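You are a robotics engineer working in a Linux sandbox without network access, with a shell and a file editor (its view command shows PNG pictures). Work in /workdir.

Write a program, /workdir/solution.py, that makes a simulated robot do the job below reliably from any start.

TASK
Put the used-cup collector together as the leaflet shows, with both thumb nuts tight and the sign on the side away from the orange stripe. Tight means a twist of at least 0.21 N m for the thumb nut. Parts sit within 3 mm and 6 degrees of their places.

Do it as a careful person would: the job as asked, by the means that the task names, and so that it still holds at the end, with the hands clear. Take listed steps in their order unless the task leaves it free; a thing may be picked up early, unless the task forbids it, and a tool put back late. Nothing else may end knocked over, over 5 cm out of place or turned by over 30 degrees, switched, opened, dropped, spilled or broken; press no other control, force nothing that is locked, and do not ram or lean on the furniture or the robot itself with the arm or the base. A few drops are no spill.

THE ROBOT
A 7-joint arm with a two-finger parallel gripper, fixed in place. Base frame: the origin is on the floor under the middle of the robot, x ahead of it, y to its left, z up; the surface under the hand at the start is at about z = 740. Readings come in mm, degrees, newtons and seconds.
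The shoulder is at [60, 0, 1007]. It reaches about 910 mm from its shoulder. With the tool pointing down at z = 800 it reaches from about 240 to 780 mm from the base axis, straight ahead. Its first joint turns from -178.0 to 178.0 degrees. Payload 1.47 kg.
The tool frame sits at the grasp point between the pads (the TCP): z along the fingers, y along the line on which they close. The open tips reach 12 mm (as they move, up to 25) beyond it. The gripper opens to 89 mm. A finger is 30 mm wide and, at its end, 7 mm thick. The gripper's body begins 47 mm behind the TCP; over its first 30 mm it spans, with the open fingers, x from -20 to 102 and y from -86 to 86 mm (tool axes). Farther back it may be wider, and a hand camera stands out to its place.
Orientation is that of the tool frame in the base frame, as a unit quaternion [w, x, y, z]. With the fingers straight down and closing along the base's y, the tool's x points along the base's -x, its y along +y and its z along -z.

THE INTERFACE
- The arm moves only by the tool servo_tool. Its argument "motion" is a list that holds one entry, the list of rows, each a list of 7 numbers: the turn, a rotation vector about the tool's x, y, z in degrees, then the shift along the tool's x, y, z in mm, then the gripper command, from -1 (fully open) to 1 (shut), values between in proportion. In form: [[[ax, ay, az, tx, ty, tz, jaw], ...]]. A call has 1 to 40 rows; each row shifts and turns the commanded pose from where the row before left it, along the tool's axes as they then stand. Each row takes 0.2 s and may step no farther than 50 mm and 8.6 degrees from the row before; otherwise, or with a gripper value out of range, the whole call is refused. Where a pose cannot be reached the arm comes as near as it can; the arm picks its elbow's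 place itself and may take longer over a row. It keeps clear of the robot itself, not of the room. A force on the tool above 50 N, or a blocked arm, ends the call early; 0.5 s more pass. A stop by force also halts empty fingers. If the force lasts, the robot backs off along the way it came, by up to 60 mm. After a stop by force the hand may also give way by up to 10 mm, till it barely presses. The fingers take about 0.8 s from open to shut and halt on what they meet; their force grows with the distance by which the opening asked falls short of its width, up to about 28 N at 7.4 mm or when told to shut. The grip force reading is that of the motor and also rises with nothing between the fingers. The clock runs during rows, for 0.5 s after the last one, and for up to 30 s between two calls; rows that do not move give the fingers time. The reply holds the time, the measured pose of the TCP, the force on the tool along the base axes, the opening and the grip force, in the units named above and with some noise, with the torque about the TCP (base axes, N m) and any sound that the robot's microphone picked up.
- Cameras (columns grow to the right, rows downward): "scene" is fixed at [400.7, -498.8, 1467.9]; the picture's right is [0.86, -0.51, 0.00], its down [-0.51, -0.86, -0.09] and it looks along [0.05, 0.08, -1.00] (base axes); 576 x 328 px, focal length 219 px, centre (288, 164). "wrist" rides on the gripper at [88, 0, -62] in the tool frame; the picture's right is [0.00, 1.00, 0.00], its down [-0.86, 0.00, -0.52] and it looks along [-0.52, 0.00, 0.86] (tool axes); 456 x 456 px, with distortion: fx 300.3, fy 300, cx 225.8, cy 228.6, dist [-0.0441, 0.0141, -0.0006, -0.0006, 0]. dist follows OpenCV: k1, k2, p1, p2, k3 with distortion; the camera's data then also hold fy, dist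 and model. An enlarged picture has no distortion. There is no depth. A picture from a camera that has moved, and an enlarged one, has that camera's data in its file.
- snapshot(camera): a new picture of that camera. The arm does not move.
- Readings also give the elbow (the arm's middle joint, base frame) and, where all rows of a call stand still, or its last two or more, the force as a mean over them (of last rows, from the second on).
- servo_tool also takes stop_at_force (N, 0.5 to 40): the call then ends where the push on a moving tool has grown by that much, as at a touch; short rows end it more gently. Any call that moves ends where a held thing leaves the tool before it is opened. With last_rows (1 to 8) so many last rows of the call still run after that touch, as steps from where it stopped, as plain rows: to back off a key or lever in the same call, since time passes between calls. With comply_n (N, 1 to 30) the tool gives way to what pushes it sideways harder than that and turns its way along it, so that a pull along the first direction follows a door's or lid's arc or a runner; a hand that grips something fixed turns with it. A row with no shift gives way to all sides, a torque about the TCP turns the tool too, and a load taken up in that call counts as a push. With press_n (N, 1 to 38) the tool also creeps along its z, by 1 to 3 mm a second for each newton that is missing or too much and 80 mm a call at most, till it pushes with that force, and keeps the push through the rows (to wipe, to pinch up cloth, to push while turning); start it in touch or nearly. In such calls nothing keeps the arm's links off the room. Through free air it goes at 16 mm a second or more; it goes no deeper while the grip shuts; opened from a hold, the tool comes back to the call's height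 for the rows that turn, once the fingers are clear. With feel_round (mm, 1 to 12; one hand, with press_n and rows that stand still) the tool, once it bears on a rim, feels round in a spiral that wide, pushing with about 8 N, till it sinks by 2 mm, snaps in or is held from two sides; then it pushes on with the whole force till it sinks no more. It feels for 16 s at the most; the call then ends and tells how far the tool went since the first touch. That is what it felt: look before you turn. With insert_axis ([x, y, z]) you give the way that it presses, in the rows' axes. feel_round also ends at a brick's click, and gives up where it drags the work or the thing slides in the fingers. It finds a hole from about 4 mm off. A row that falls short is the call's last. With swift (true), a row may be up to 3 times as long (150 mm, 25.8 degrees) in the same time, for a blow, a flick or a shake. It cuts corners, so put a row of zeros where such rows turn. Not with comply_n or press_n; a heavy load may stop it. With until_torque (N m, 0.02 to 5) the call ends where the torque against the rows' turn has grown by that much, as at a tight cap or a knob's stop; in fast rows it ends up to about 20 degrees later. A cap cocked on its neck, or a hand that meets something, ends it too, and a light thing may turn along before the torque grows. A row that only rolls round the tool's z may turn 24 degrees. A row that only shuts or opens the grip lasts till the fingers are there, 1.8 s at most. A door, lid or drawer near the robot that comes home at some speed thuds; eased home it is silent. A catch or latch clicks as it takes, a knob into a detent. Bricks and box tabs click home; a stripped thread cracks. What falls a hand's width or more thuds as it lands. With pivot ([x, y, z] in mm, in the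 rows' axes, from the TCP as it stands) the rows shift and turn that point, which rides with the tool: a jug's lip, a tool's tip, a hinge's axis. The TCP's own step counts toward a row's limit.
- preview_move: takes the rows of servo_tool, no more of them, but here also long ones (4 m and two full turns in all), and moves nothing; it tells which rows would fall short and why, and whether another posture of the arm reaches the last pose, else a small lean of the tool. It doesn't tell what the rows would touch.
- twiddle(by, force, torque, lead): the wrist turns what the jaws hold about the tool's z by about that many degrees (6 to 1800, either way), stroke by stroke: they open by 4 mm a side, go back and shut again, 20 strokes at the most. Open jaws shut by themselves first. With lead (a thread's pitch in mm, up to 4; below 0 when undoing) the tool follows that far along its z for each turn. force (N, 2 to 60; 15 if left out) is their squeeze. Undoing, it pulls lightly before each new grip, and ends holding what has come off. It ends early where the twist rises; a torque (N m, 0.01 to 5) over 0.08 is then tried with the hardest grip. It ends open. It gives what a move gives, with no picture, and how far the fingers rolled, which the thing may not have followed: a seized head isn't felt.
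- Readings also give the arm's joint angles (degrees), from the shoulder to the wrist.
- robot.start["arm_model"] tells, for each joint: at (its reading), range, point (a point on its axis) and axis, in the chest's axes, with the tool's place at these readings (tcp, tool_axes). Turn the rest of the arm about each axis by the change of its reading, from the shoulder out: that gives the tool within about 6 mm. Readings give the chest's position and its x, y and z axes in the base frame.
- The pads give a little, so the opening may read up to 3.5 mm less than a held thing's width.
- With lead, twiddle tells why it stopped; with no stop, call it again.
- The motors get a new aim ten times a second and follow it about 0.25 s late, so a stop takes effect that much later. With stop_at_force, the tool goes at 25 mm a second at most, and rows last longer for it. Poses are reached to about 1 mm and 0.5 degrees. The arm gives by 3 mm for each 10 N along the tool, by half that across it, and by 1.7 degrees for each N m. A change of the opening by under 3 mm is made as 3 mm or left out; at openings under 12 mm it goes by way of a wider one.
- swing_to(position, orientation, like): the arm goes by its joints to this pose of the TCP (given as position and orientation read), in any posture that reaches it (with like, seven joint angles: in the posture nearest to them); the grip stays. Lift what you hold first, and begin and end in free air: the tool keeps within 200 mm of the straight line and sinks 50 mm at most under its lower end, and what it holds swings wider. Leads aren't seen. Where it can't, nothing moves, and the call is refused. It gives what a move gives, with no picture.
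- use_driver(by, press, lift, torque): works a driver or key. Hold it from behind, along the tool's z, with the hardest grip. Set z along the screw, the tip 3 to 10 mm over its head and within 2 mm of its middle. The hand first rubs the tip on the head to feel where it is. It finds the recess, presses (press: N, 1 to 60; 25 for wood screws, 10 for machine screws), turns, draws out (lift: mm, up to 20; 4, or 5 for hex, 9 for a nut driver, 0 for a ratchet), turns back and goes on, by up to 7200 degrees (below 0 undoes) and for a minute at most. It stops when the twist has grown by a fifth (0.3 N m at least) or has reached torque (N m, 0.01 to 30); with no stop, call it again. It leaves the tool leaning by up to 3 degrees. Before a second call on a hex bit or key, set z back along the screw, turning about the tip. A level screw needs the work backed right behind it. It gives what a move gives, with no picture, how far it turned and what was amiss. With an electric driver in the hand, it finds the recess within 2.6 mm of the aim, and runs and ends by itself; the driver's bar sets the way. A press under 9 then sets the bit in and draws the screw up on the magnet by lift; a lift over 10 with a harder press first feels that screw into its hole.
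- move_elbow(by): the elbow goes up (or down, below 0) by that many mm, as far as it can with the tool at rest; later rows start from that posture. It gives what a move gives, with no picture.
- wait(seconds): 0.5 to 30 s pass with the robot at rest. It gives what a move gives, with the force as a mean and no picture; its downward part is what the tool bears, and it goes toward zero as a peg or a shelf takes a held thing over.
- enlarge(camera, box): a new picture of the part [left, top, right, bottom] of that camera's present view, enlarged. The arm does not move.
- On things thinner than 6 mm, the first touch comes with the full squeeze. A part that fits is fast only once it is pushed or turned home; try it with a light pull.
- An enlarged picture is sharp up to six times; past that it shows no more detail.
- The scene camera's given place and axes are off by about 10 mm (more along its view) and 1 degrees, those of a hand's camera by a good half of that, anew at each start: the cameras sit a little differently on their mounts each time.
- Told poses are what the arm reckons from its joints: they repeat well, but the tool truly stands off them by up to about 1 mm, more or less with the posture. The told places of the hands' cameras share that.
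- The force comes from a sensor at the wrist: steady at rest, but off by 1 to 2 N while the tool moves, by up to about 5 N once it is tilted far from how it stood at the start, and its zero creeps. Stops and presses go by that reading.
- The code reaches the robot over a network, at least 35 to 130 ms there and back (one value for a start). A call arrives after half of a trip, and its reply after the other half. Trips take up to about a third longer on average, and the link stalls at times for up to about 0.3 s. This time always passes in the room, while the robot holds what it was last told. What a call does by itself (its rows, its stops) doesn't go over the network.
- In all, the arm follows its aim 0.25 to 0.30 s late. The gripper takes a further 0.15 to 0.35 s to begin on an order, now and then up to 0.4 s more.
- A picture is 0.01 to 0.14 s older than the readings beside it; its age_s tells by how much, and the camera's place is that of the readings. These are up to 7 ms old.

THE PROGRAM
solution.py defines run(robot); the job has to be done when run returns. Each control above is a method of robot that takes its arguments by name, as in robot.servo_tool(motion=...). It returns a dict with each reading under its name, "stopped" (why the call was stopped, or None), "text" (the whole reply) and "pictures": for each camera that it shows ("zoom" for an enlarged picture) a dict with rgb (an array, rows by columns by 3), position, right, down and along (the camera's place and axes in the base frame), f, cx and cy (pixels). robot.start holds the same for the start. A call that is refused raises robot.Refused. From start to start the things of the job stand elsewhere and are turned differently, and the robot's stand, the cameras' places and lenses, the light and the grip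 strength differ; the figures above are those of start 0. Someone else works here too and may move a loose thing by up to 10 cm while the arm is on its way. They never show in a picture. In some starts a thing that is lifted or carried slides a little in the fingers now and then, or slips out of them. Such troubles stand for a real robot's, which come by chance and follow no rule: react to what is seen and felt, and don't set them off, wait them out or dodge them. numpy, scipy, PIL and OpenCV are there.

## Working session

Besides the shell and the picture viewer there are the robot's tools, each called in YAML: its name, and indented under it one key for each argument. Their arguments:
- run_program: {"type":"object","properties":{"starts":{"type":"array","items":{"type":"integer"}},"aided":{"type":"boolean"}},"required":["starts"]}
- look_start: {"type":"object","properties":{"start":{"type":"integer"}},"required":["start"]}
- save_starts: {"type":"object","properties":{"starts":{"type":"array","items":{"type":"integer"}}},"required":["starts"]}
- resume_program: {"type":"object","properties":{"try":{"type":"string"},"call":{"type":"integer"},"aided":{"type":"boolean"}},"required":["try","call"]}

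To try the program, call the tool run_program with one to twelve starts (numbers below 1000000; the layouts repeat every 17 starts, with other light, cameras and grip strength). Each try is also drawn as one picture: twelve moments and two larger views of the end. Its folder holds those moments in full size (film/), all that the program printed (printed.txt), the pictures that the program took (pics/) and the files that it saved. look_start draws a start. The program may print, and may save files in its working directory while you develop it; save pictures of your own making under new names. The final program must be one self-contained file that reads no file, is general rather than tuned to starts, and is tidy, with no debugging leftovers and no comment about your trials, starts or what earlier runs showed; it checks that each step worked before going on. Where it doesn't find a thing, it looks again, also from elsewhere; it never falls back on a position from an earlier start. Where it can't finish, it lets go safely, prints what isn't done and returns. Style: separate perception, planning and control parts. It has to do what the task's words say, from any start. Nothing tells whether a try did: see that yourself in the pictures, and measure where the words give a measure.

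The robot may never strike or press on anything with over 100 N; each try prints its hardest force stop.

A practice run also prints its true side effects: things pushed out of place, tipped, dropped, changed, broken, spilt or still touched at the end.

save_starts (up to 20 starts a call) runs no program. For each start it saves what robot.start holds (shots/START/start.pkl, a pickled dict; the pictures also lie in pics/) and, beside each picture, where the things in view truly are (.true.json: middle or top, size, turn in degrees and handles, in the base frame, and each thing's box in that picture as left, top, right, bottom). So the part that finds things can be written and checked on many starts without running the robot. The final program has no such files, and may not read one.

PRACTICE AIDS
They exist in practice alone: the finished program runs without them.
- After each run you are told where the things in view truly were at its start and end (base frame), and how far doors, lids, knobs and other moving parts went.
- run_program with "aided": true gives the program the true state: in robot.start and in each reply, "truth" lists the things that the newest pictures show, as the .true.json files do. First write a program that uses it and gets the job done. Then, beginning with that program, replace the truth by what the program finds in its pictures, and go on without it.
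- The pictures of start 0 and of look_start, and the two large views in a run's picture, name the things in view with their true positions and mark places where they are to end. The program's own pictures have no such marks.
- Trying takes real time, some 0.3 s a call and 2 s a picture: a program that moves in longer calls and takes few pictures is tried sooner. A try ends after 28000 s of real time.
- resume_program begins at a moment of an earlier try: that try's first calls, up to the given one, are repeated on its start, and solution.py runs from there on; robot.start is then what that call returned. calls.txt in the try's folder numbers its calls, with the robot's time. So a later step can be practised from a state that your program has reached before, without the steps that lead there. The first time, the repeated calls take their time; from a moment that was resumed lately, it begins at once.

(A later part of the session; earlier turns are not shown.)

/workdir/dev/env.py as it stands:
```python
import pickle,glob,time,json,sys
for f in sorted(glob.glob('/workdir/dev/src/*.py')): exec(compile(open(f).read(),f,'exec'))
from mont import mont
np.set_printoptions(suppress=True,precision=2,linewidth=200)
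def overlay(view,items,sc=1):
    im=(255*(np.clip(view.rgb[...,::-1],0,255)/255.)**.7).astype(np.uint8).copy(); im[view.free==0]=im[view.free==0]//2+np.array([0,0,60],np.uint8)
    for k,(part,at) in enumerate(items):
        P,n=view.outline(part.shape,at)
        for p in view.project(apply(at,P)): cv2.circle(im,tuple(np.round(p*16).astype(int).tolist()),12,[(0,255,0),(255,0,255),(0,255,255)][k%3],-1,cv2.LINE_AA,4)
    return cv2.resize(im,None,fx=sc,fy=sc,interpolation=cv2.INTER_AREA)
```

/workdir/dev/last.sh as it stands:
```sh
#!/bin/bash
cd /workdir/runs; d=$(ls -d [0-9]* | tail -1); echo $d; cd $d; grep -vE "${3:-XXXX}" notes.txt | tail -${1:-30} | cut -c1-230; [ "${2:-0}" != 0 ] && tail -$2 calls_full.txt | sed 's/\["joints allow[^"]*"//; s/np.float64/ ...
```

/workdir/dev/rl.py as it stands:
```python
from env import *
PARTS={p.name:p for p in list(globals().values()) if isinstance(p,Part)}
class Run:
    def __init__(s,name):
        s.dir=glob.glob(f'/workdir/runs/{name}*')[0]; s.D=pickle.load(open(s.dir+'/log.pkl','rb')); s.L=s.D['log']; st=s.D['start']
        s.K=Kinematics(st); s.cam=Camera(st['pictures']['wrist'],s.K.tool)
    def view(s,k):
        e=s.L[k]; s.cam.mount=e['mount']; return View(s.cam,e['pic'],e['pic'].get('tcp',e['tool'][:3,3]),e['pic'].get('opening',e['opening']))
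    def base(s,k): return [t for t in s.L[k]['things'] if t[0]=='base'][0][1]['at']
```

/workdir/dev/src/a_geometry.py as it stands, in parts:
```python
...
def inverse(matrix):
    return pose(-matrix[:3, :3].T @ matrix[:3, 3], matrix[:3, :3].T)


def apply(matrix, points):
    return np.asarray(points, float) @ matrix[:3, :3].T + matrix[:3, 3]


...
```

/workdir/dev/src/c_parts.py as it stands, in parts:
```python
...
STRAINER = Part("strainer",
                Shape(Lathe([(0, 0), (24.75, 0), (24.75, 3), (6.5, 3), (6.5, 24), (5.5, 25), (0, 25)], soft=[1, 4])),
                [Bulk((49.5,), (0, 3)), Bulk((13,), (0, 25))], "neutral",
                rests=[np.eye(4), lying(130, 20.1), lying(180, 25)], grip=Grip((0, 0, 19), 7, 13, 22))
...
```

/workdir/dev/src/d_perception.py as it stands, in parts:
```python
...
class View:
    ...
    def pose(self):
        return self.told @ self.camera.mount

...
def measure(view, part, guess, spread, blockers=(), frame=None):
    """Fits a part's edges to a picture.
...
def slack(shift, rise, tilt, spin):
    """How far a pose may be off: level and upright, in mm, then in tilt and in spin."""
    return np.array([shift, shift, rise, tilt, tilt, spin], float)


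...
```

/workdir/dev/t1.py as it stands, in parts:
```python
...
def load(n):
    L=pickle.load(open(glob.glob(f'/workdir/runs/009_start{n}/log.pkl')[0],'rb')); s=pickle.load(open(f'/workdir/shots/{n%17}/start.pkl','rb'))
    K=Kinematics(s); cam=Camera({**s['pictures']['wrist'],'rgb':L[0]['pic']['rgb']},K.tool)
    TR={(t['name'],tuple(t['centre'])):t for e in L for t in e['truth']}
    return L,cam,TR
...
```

View /workdir/dev/m1.png

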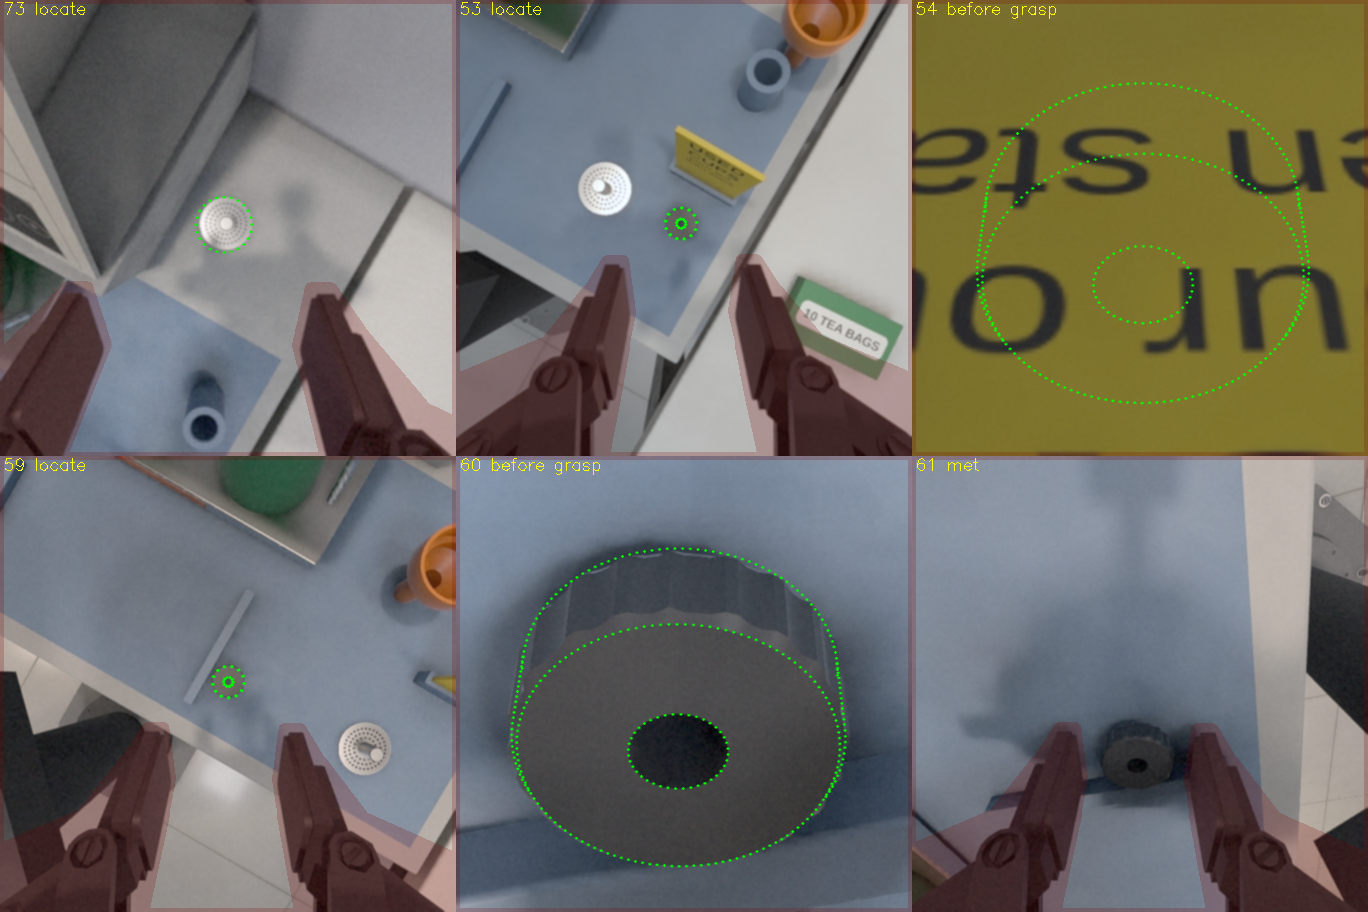

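```bash
cd /workdir/runs; for s in 105 110; do echo == $s; grep -B3 -A8 -m1 TROUBLE 027_start$s/notes.txt | cut -c1-170; done; grep -h things 027_start107/notes.txt | cut -c1-700; cd ../dev; cat > t13.py <<'E'
from rl import *
R=Run('027_start107'); v=R.view(73); b=R.base(73); at=R.L[73]['items'][0][1]
mid=apply(at,STRAINER.middle)
for z in (0,-2):
  s=measure(v,STRAINER,pose([*mid[:2],b[2,3]+z]),slack(5,1.5,1.5,6)); print(z,s.merit,s.edges,apply(inverse(b),s.at[:3,3]))
E
python t13.py
```

```text
== 105
44/157 before grasp: thumb nut m0.66 e0.66 v1.00 at[-161.3 -303.3    0.6] tilt0.1 [  0.     0.    27.77   0.   180.     0.  ]
45/160 grip: 28.80 [ 0.1 -0.2 -0.3]
46/164 in hand: thumb nut m0.70 e0.70 v0.61 at[-161.3 -304.    39.7] tilt0.3 [ 0.06 -0.3   0.14  0.15  0.04 -0.  ] 28.80 [-0.2 -0.2 -0.5] [0.7, 0.72, 0.72]
47/165 TROUBLE: the arm was stopped on its way (stopped in row 4: the held thing left the tool; the commanded pose is now the measured one)
48/168 dropped: thumb nut [-160.76 -302.23  148.19]
49/172 locate: thumb nut m0.85 e0.85 v1.00 at[-161.2 -306.4    1.1] tilt0.8
50/177 before grasp: thumb nut m0.62 e0.62 v1.00 at[-160.5 -307.4    0.6] tilt0.1 [  0.     0.    27.77   0.   180.     0.  ]
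51/180 grip: 28.80 [-0.3 -0.4  0. ]
52/184 in hand: thumb nut m0.65 e0.65 v0.61 at[-160.4 -307.9   40.4] tilt0.3 [ 0.07 -0.32  0.09  0.23  0.3   0.  ] 28.80 [-0.1 -0.2 -0.6] [0.65, 0.74, 0.74]
53/189 in hand: thumb nut m0.75 e0.75 v0.61 at[   0.  -146.9  184.9] tilt0.3 [ 0.04 -0.03 -0.03  0.09 -0.01  0.  ] 28.80 [-0.2 -0.5 -0.6] [0.75]
54/189 carrier: base m0.37 e0.80 v0.28 at[-0.6 -0.2  0.1] tilt0.0 [-0.59 -0.2   0.09 -0.02 -0.01 -0.04]
55/190 over: [ -0.01  -0.11  13.37   0.19  -0.17 179.84]
== 110
34/169 before grasp: top plate m0.71 e0.71 v0.69 at[-146.    63.4    7.3] tilt2.3 [   0.      0.     32.18  127.28 -127.28   -0.  ]
35/172 grip: 38.10 [-1.3  1.3  3.6]
36/176 in hand: top plate m0.80 e0.80 v0.58 at[-146.2   63.5   46.9] tilt2.3 [ 0.04 -0.16 -0.07 -0.13  0.08 -0.04] 38.10 [-0.2  0.1 -1.8] [0.8]
37/177 TROUBLE: the arm was stopped on its way (stopped in row 4: the held thing left the tool; the commanded pose is now the measured one)
38/180 dropped: top plate [-146.15   62.2   166.11]
39/187 locate: top plate m0.62 e0.62 v0.98 at[-146.5   62.     7. ] tilt2.6
40/192 before grasp: top plate m0.72 e0.72 v0.70 at[-145.2   61.8    7.3] tilt2.3 [   0.      0.     32.18  127.28 -127.28   -0.  ]
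41/195 grip: 38.10 [0.  0.  0.1]
42/199 in hand: top plate m0.80 e0.80 v0.59 at[-145.3   62.1   46.6] tilt2.3 [ 0.02 -0.16 -0.04  0.02  0.03 -0.11] 38.10 [ 0.   0.3 -1.9] [0.8]
43/204 in hand: top plate m0.75 e0.75 v0.59 at[ -0.5   0.6 185.1] tilt0.1 [ 0.01  0.    0.01 -0.01 -0.01 -0.01] 38.10 [-0.1  0.2 -1.9] [0.75]
44/204 carrier: base m0.00 e0.00 v0.00 at[0. 0. 0.] tilt0.0 [0. 0. 0. 0. 0. 0.]
45/205 over: [ 0.3   0.5  27.16 -0.06  0.08 -0.17]
1/32 things: [('base', [0.0, 0.0, 0.0, 0.0, 0.0, 0.0]), ('top plate', [-152.9, -27.4, 8.8, 0.1, 0.3, -1.8]), ('cup tube', [-171.9, 258.0, -0.5, 0.1, 0.1, 0.1]), ('cup tube', [14.8, 357.3, 0.3, -0.1, -0.3, 0.1]), ('drain bottle', [-118.8, -241.9, -0.4, 0.0, 0.0, 0.1]), ('drain funnel', [2.7, -355.6, 9.2, 75.5, 40.2, -104.8]), ('sign', [-98.0, -336.2, -0.8, -4.3, -0.4, -179.7]), ("funnel's stand", [4.8, -335.1, -0.5, 0.1, 0.1, 0.1]), ('thumb nut', [-227.3, -275.2, -0.2, 0.2, -0.1, 0.1]), ('thumb nut', [-154.7, -357.2, -0.6, 0.2, -0.0, 0.1]), ("sign's holder", [-98.0, -336.2, -0.7, -0.1, 0.2, -179.8])]
0 0.8939173998301663 0.8939173998301663 [ 163.45 -265.73    0.09]
-2 0.8784406189593285 0.8784406189593285 [ 163.43 -265.64   -1.71]
```

```bash
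cd /workdir/dev; python lay.py; cat ../shots/5/pics/000_scene.true.json | python -c "
import json,sys
j=json.load(sys.stdin); j=j if isinstance(j,list) else j.get('things',j)
for t in j: print({k:v for k,v in t.items() if k not in ('box',)})" | cut -c1-220
```

```text
0  bott(17,-232|r584) plat(-164,15|r312) tube(-164,253|r342) tube(93,315|r603) funn(36,-381|r691 t71) stra(-156,-270|r478) sign(-93,-335|r568) nut(-60,-241|r526) nut(-179,-195|r407)
1 NOBASE bott(630,-399|r695) plat(345,-100|r302) tube(399,204|r395) tube(567,241|r561) funn(486,-455|r623 t3) stra(464,-346|r531) sign(416,-435|r562) nut(314,-321|r409) nut(348,-438|r524)
2  bott(11,-245|r678) plat(-165,0|r437) tube(-150,375|r555) tube(109,365|r775) funn(130,-292|r806) stra(-85,-220|r581) sign(-93,-335|r636) nut(-188,-241|r504) nut(-44,-321|r668)
3  bott(-25,-259|r589) plat(-165,0|r322) tube(-162,341|r345) tube(10,323|r491) funn(58,-312|r686) stra(-147,-220|r478) sign(-93,-335|r602) nut(-221,-264|r473) nut(-162,-302|r535)
4  bott(-9,-256|r589) plat(-156,32|r360) tube(-164,314|r445) tube(-5,270|r560) funn(199,-335|r810) stra(84,-326|r706) sign(-93,-335|r567) nut(-156,-203|r436) nut(-182,-292|r474)
5  bott(-118,-242|r405) plat(-152,-27|r259) tube(-171,257|r308) tube(14,358|r516) funn(-16,-383|r578 t71) stra(164,-266|r646) sign(-93,-335|r492) nut(-155,-358|r475) nut(-228,-276|r368)
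6  bott(-13,-222|r516) plat(-165,0|r338) tube(-198,355|r505) tube(-19,255|r569) funn(174,-256|r704) stra(-161,-250|r393) sign(-94,-335|r496) nut(-166,-357|r453) nut(-87,-219|r446)
7  bott(-7,-258|r444) plat(-165,0|r240) tube(-185,299|r409) tube(-41,258|r473) funn(50,-349|r540) stra(-146,-256|r327) sign(-94,-335|r418) nut(-223,-205|r235) nut(-139,-336|r387)
8  bott(85,-276|r664) plat(-146,62|r322 t3) tube(-217,369|r372) tube(34,306|r545) funn(-33,-249|r552) stra(-178,-292|r480) sign(-93,-335|r568) nut(-162,-220|r437) nut(-188,-148|r368)
9  bott(14,-289|r602) plat(-133,57|r389 t6) tube(-132,369|r538) tube(89,327|r693) funn(144,-292|r721) stra(-108,-197|r451) sign(-94,-334|r535) nut(-217,-163|r338) nut(-183,-236|r405)
10  bott(-3,-248|r567) plat(-164,0|r352) tube(-89,380|r577) tube(91,304|r684) funn(215,-293|r787) stra(-90,-223|r478) sign(-94,-334|r535) nut(-161,-267|r441) nut(-166,-357|r496)
11  bott(6,-217|r540) plat(-166,0|r305) tube(-143,251|r385) tube(37,364|r599) funn(-31,-314|r563) stra(94,-348|r684) sign(-94,-335|r531) nut(-55,-225|r491) nut(-137,-333|r501)
12  bott(35,-223|r513) plat(-191,38|r209 t5) tube(-109,302|r384) tube(38,367|r540) funn(-6,-282|r515 t69) stra(-115,-191|r373) sign(-93,-335|r492) nut(-214,-329|r422) nut(125,-328|r646)
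13  bott(5,-220|r653) plat(-165,0|r412) tube(-144,392|r518) tube(3,284|r602) funn(111,-309|r789) stra(-78,-229|r586) sign(-94,-334|r637) nut(-197,-224|r487) nut(-35,-313|r669)
14  bott(-20,-225|r633) plat(-165,0|r412) tube(-149,309|r471) tube(109,286|r704) funn(62,-328|r757) stra(-94,-234|r575) sign(-94,-334|r637) nut(-199,-207|r475) nut(-145,-325|r594)
15  bott(-41,-236|r608) plat(-154,0|r389) tube(-111,259|r422) tube(76,312|r617) funn(72,-278|r724) stra(-36,-323|r670) sign(-94,-334|r638) nut(-124,-267|r568) nut(-183,-293|r549)
16  bott(-30,-249|r611) plat(-164,0|r405) tube(-175,353|r500) tube(-40,262|r570) funn(-151,-386|r597) stra(53,-333|r724) sign(-93,-335|r605) nut(-139,-256|r521) nut(-209,-241|r456)
{'name': 'drain bottle', 'centre': [342.0, -292.0, 800.0], 'size': [54.0, 54.0, 120.0], 'yaw': -12.0, 'tilt': 0, 'foot_top_z': [740.0, 860.0]}
{'name': 'top plate', 'centre': [308.0, -77.0, 761.0], 'size': [330.0, 110.0, 22.0], 'yaw': -92.0, 'tilt': 0, 'foot_top_z': [750.0, 772.0]}
{'name': 'cup tube', 'centre': [289.0, 207.0, 805.0], 'size': [92.0, 92.0, 130.0], 'yaw': 135.0, 'tilt': 0, 'foot_top_z': [740.0, 870.0]}
{'name': 'cup tube', 'centre': [474.0, 308.0, 805.0], 'size': [92.0, 92.0, 130.0], 'yaw': 51.0, 'tilt': 0, 'foot_top_z': [740.0, 870.0]}
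{'name': 'drain funnel', 'centre': [444.0, -433.0, 760.0], 'size': [58.0, 58.0, 70.0], 'yaw': -49.0, 'tilt': 71, 'foot_top_z': [710.0, 809.0]}
{'name': 'strainer', 'centre': [624.0, -316.0, 752.0], 'size': [49.0, 49.0, 25.0], 'yaw': -77.0, 'tilt': 0, 'foot_top_z': [740.0, 765.0]}
{'name': 'cup sign', 'centre': [367.0, -385.0, 795.0], 'size': [60.0, 4.0, 110.0], 'yaw': -90.0, 'tilt': 1, 'foot_top_z': [740.0, 850.0]}
{'name': 'thumb nut', 'centre': [305.0, -408.0, 747.0], 'size': [30.0, 30.0, 15.0], 'yaw': 80.0, 'tilt': 0, 'foot_top_z': [740.0, 755.0]}
{'name': 'thumb nut', 'centre': [232.0, -326.0, 747.0], 'size': [30.0, 30.0, 15.0], 'yaw': 43.0, 'tilt': 0, 'foot_top_z': [740.0, 755.0]}
{'name': 'cup collector leaflet', 'centre': [644.0, -50.0, 973.0], 'size': [420.0, 193.0, 265.0], 'yaw': -90.0, 'tilt': 0, 'foot_top_z': [840.0, 1105.0]}
{'name': 'cup collector base', 'centre': [460.0, -50.0, 824.0], 'size': [330.0, 116.0, 167.0], 'yaw': -90.0, 'tilt': 0, 'foot_top_z': [740.0, 907.0]}
```

```bash
cd /workdir/runs; grep -h "stripe\|calibration" 027*/notes.txt | cut -c1-150; grep -h "twiddle" 021*/calls_full.txt 022*/calls_full.txt | sed 's/\["joints allow[^"]*"//' | cut -c1-620; grep -h fitted 027*/notes.txt | awk '{$1=""; print}' | sed 's/at\[[^]]*\]//' | sort | cut -c1-120 | awk 'NR%2==0'
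```

```text
0/32 calibration: 8 0.32 [ 4.13 -3.93  4.92 -0.44 -0.77 -0.17] [ 324.74 -395.46  740.56    0.09   -0.16  -45.  ]
2/36 stripe: 1.00 1.00
0/38 calibration: 8 0.18 [ 1.    4.13 -5.55 -0.33 -0.06 -0.24] [510.59 -99.46 739.15   0.09  -0.03   0.05]
2/42 stripe: 1.00 1.00
0/32 calibration: 8 0.25 [  4.04  -0.79 -19.63   0.1    0.26  -0.29] [659.88 -48.92 740.44   0.08  -0.07   0.08]
2/36 stripe: 1.00 1.00
0/32 calibration: 8 0.31 [-0.77 -3.   -5.41  0.26  0.28  0.47] [ 509.52 -148.89  741.33    0.05   -0.06    0.09]
2/36 stripe: 1.00 1.00
0/32 calibration: 8 0.24 [ 9.65  5.52 -1.85  0.92 -0.39 -0.15] [ 395.3  -397.91  740.29   -0.13   -0.13  -45.17]
2/36 stripe: 1.00 1.00
0/32 calibration: 7 0.26 [ 8.18 -1.47  9.24 -0.56  0.54 -0.41] [460.39 -50.34 740.07  -0.11  -0.03  -0.06]
2/36 stripe: 1.00 1.00
0/44 calibration: 8 0.20 [-0.72  3.74 -4.73 -0.29  0.24  0.01] [459.92  50.65 740.51   0.07  -0.06   0.04]
2/48 stripe: 1.00 1.00
0/32 calibration: 8 0.26 [ 0.47 -0.79 -2.65 -0.39 -0.48 -0.47] [ 325.18 -394.92  740.73    0.09   -0.01  -44.92]
2/36 stripe: 1.00 1.00
185 twiddle {'by': 900.0, 'lead': 1.25} -> [559.8, -96.6, 923.3] [-0.3, 0.0, -0.2] [0.0, -0.04, 0.0] 44.4 0.0 []
190 twiddle {'by': 900.0, 'lead': 1.25} -> [559.7, -95.9, 920.6] [-0.3, -0.3, -0.2] [0.04, -0.03, -0.01] 44.4 0.0 []
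231 twiddle {'by': 900.0, 'lead': 1.25} -> [560.0, 198.0, 922.9] [-0.3, 0.0, -0.1] [0.0, -0.03, 0.0] 44.4 0.0 []
236 twiddle {'by': 900.0, 'lead': 1.25} -> [558.8, 197.8, 917.4] [-0.2, 0.3, 0.0] [-0.05, -0.01, 0.0] 44.4 0.0 []
241 twiddle {'by': np.float64(276.8684588160504), 'lead': 1.25} -> [559.8, 197.7, 916.5] [0.0, 0.2, -0.4] [-0.03, 0.0, -0.01] 44.4 0.0 []
254 twiddle {'by': 720, 'lead': 1.25, 'torque': 0.3} -> [559.4, 197.6, 918.8] [-0.1, 0.1, -0.4] [-0.04, -0.02, -0.01] 45.1 0.0 the twist at the wrist rose to the torque asked for []
263 twiddle {'by': 720, 'lead': 1.25, 'torque': 0.3} -> [559.2, -96.5, 918.7] [0.0, 0.0, -0.8] [-0.02, 0.01, -0.01] 44.4 0.0 the twist at the wrist rose to the torque asked for []
272 twiddle {'by': 720, 'lead': 1.25, 'torque': 0.3} -> [559.8, 197.9, 919.1] [-0.3, -0.1, -0.8] [0.0, -0.05, 0.0] 45.1 0.1 the twist at the wrist rose to the torque asked for []
 fitted: cup tube m0.71 e0.71 v0.83  tilt0.1 [ 0.53 0.1 0.44 -0.07 0.05 0. ]
 fitted: cup tube m0.76 e0.81 v0.84  tilt0.1 [0.54 0.29 0.64 0.03 0.12 0. ]
 fitted: cup tube m0.77 e0.77 v0.85  tilt0.1 [-0.22 0. 0.01 0. 0.06 0. ]
 fitted: cup tube m0.78 e0.82 v0.84  tilt0.2 [0.78 0.22 0.16 0.03 0.15 0. ]
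 fitted: cup tube m0.81 e0.81 v0.78  tilt0.4 [-0.18 -0.39 -0.77 -0.17 0.17 0. ]
 fitted: cup tube m0.84 e0.84 v0.77  tilt0.2 [-0.22 0.8 0.27 -0.07 0.17 -0. ]
 fitted: cup tube m0.87 e0.87 v0.86  tilt0.3 [ 0.28 -0.7 -0.5 -0.31 0.16 0. ]
 fitted: cup tube m0.90 e0.90 v0.85  tilt0.3 [ 0.35 0.06 -0.64 -0.17 0.19 0. ]
 fitted: drain bottle m0.73 e0.73 v1.00  tilt0.3 [ 0.83 -0.3 0.01 -0.3 0.12 -0. ]
 fitted: drain bottle m0.77 e0.77 v1.00  tilt0.5 [-0.1 -0.19 0.48 -0.42 0.21 0. ]
 fitted: drain bottle m0.79 e0.79 v1.00  tilt0.4 [ 0.2 -0.7 0.17 -0.32 0.24 0. ]
 fitted: drain bottle m0.80 e0.80 v1.00  tilt0.4 [-0.02 -0. 0.29 -0.18 0.37 0. ]
 fitted: drain funnel m0.84 e0.84 v0.87  tilt0.2 [-0.75 -0.07 -0.22 -0.07 -0.07 0. ]
 fitted: drain funnel m0.90 e0.90 v0.91  tilt0.3 [-0.12 0.41 0.18 -0.05 -0.36 0. ]
 fitted: drain funnel m0.95 e0.95 v0.89  tilt0.2 [ 0.8 -0.2 -0.56 -0.06 -0.45 -0. ]
 fitted: sign m0.48 e0.48 v0.86  tilt0.9 [-1.47 0.1 -0.4 0.93 -0.64 1. ]
 fitted: sign m0.84 e0.84 v0.81  tilt0.7 [-0.34 1.23 -0.74 0.76 0.03 0.04]
 fitted: strainer m0.66 e0.66 v0.68  tilt0.1 [ 0.71 -0.52 -0.3 -0.04 -0.19 -0. ]
 fitted: strainer m0.74 e0.74 v0.76  tilt0.2 [ 0.17 0.04 -0.63 0.2 0.11 0. ]
 fitted: strainer m0.86 e0.86 v0.72  tilt0.1 [ 0.47 0.14 -0.28 0.15 -0.22 -0. ]
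 fitted: thumb nut m0.37 e0.37 v0.98  tilt0.6 [ 0.27 0.16 0.49 0.34 -0.51 -0. ]
 fitted: thumb nut m0.43 e0.43 v0.98  tilt1.1 [-0.72 -0.29 -0.42 -0.6 0.9 0. ]
 fitted: thumb nut m0.45 e0.45 v0.97  tilt0.6 [-1.59 -0.15 -0.47 -0.3 0.56 0. ]
 fitted: thumb nut m0.48 e0.48 v0.99  tilt1.1 [-0.52 -1.36 1.22 -0.72 0.77 0. ]
 fitted: thumb nut m0.52 e0.52 v0.98  tilt0.5 [-0.63 0.86 0.32 0.51 0.14 -0. ]
 fitted: thumb nut m0.57 e0.57 v0.98  tilt0.2 [-0.5 0.07 -0.31 -0.14 -0.02 0. ]
 fitted: thumb nut m0.58 e0.58 v0.98  tilt1.7 [0.3 0.83 0.49 1.69 0.31 0. ]
 fitted: top plate m0.55 e0.55 v0.82  tilt0.3 [0.24 0.45 0.8 0.28 0.03 0.06]
 fitted: top plate m0.62 e0.62 v0.82  tilt0.3 [ 0.47 0.11 -0.13 0.12 0.3 -0.07]
 fitted: top plate m0.70 e0.70 v0.77  tilt0.3 [ 0.29 0.03 0.08 -0.25 0.05 -0.05]
 fitted: top plate m0.71 e0.71 v0.77  tilt0.1 [-0.24 0.24 -0.12 -0.14 0.02 0.02]
```

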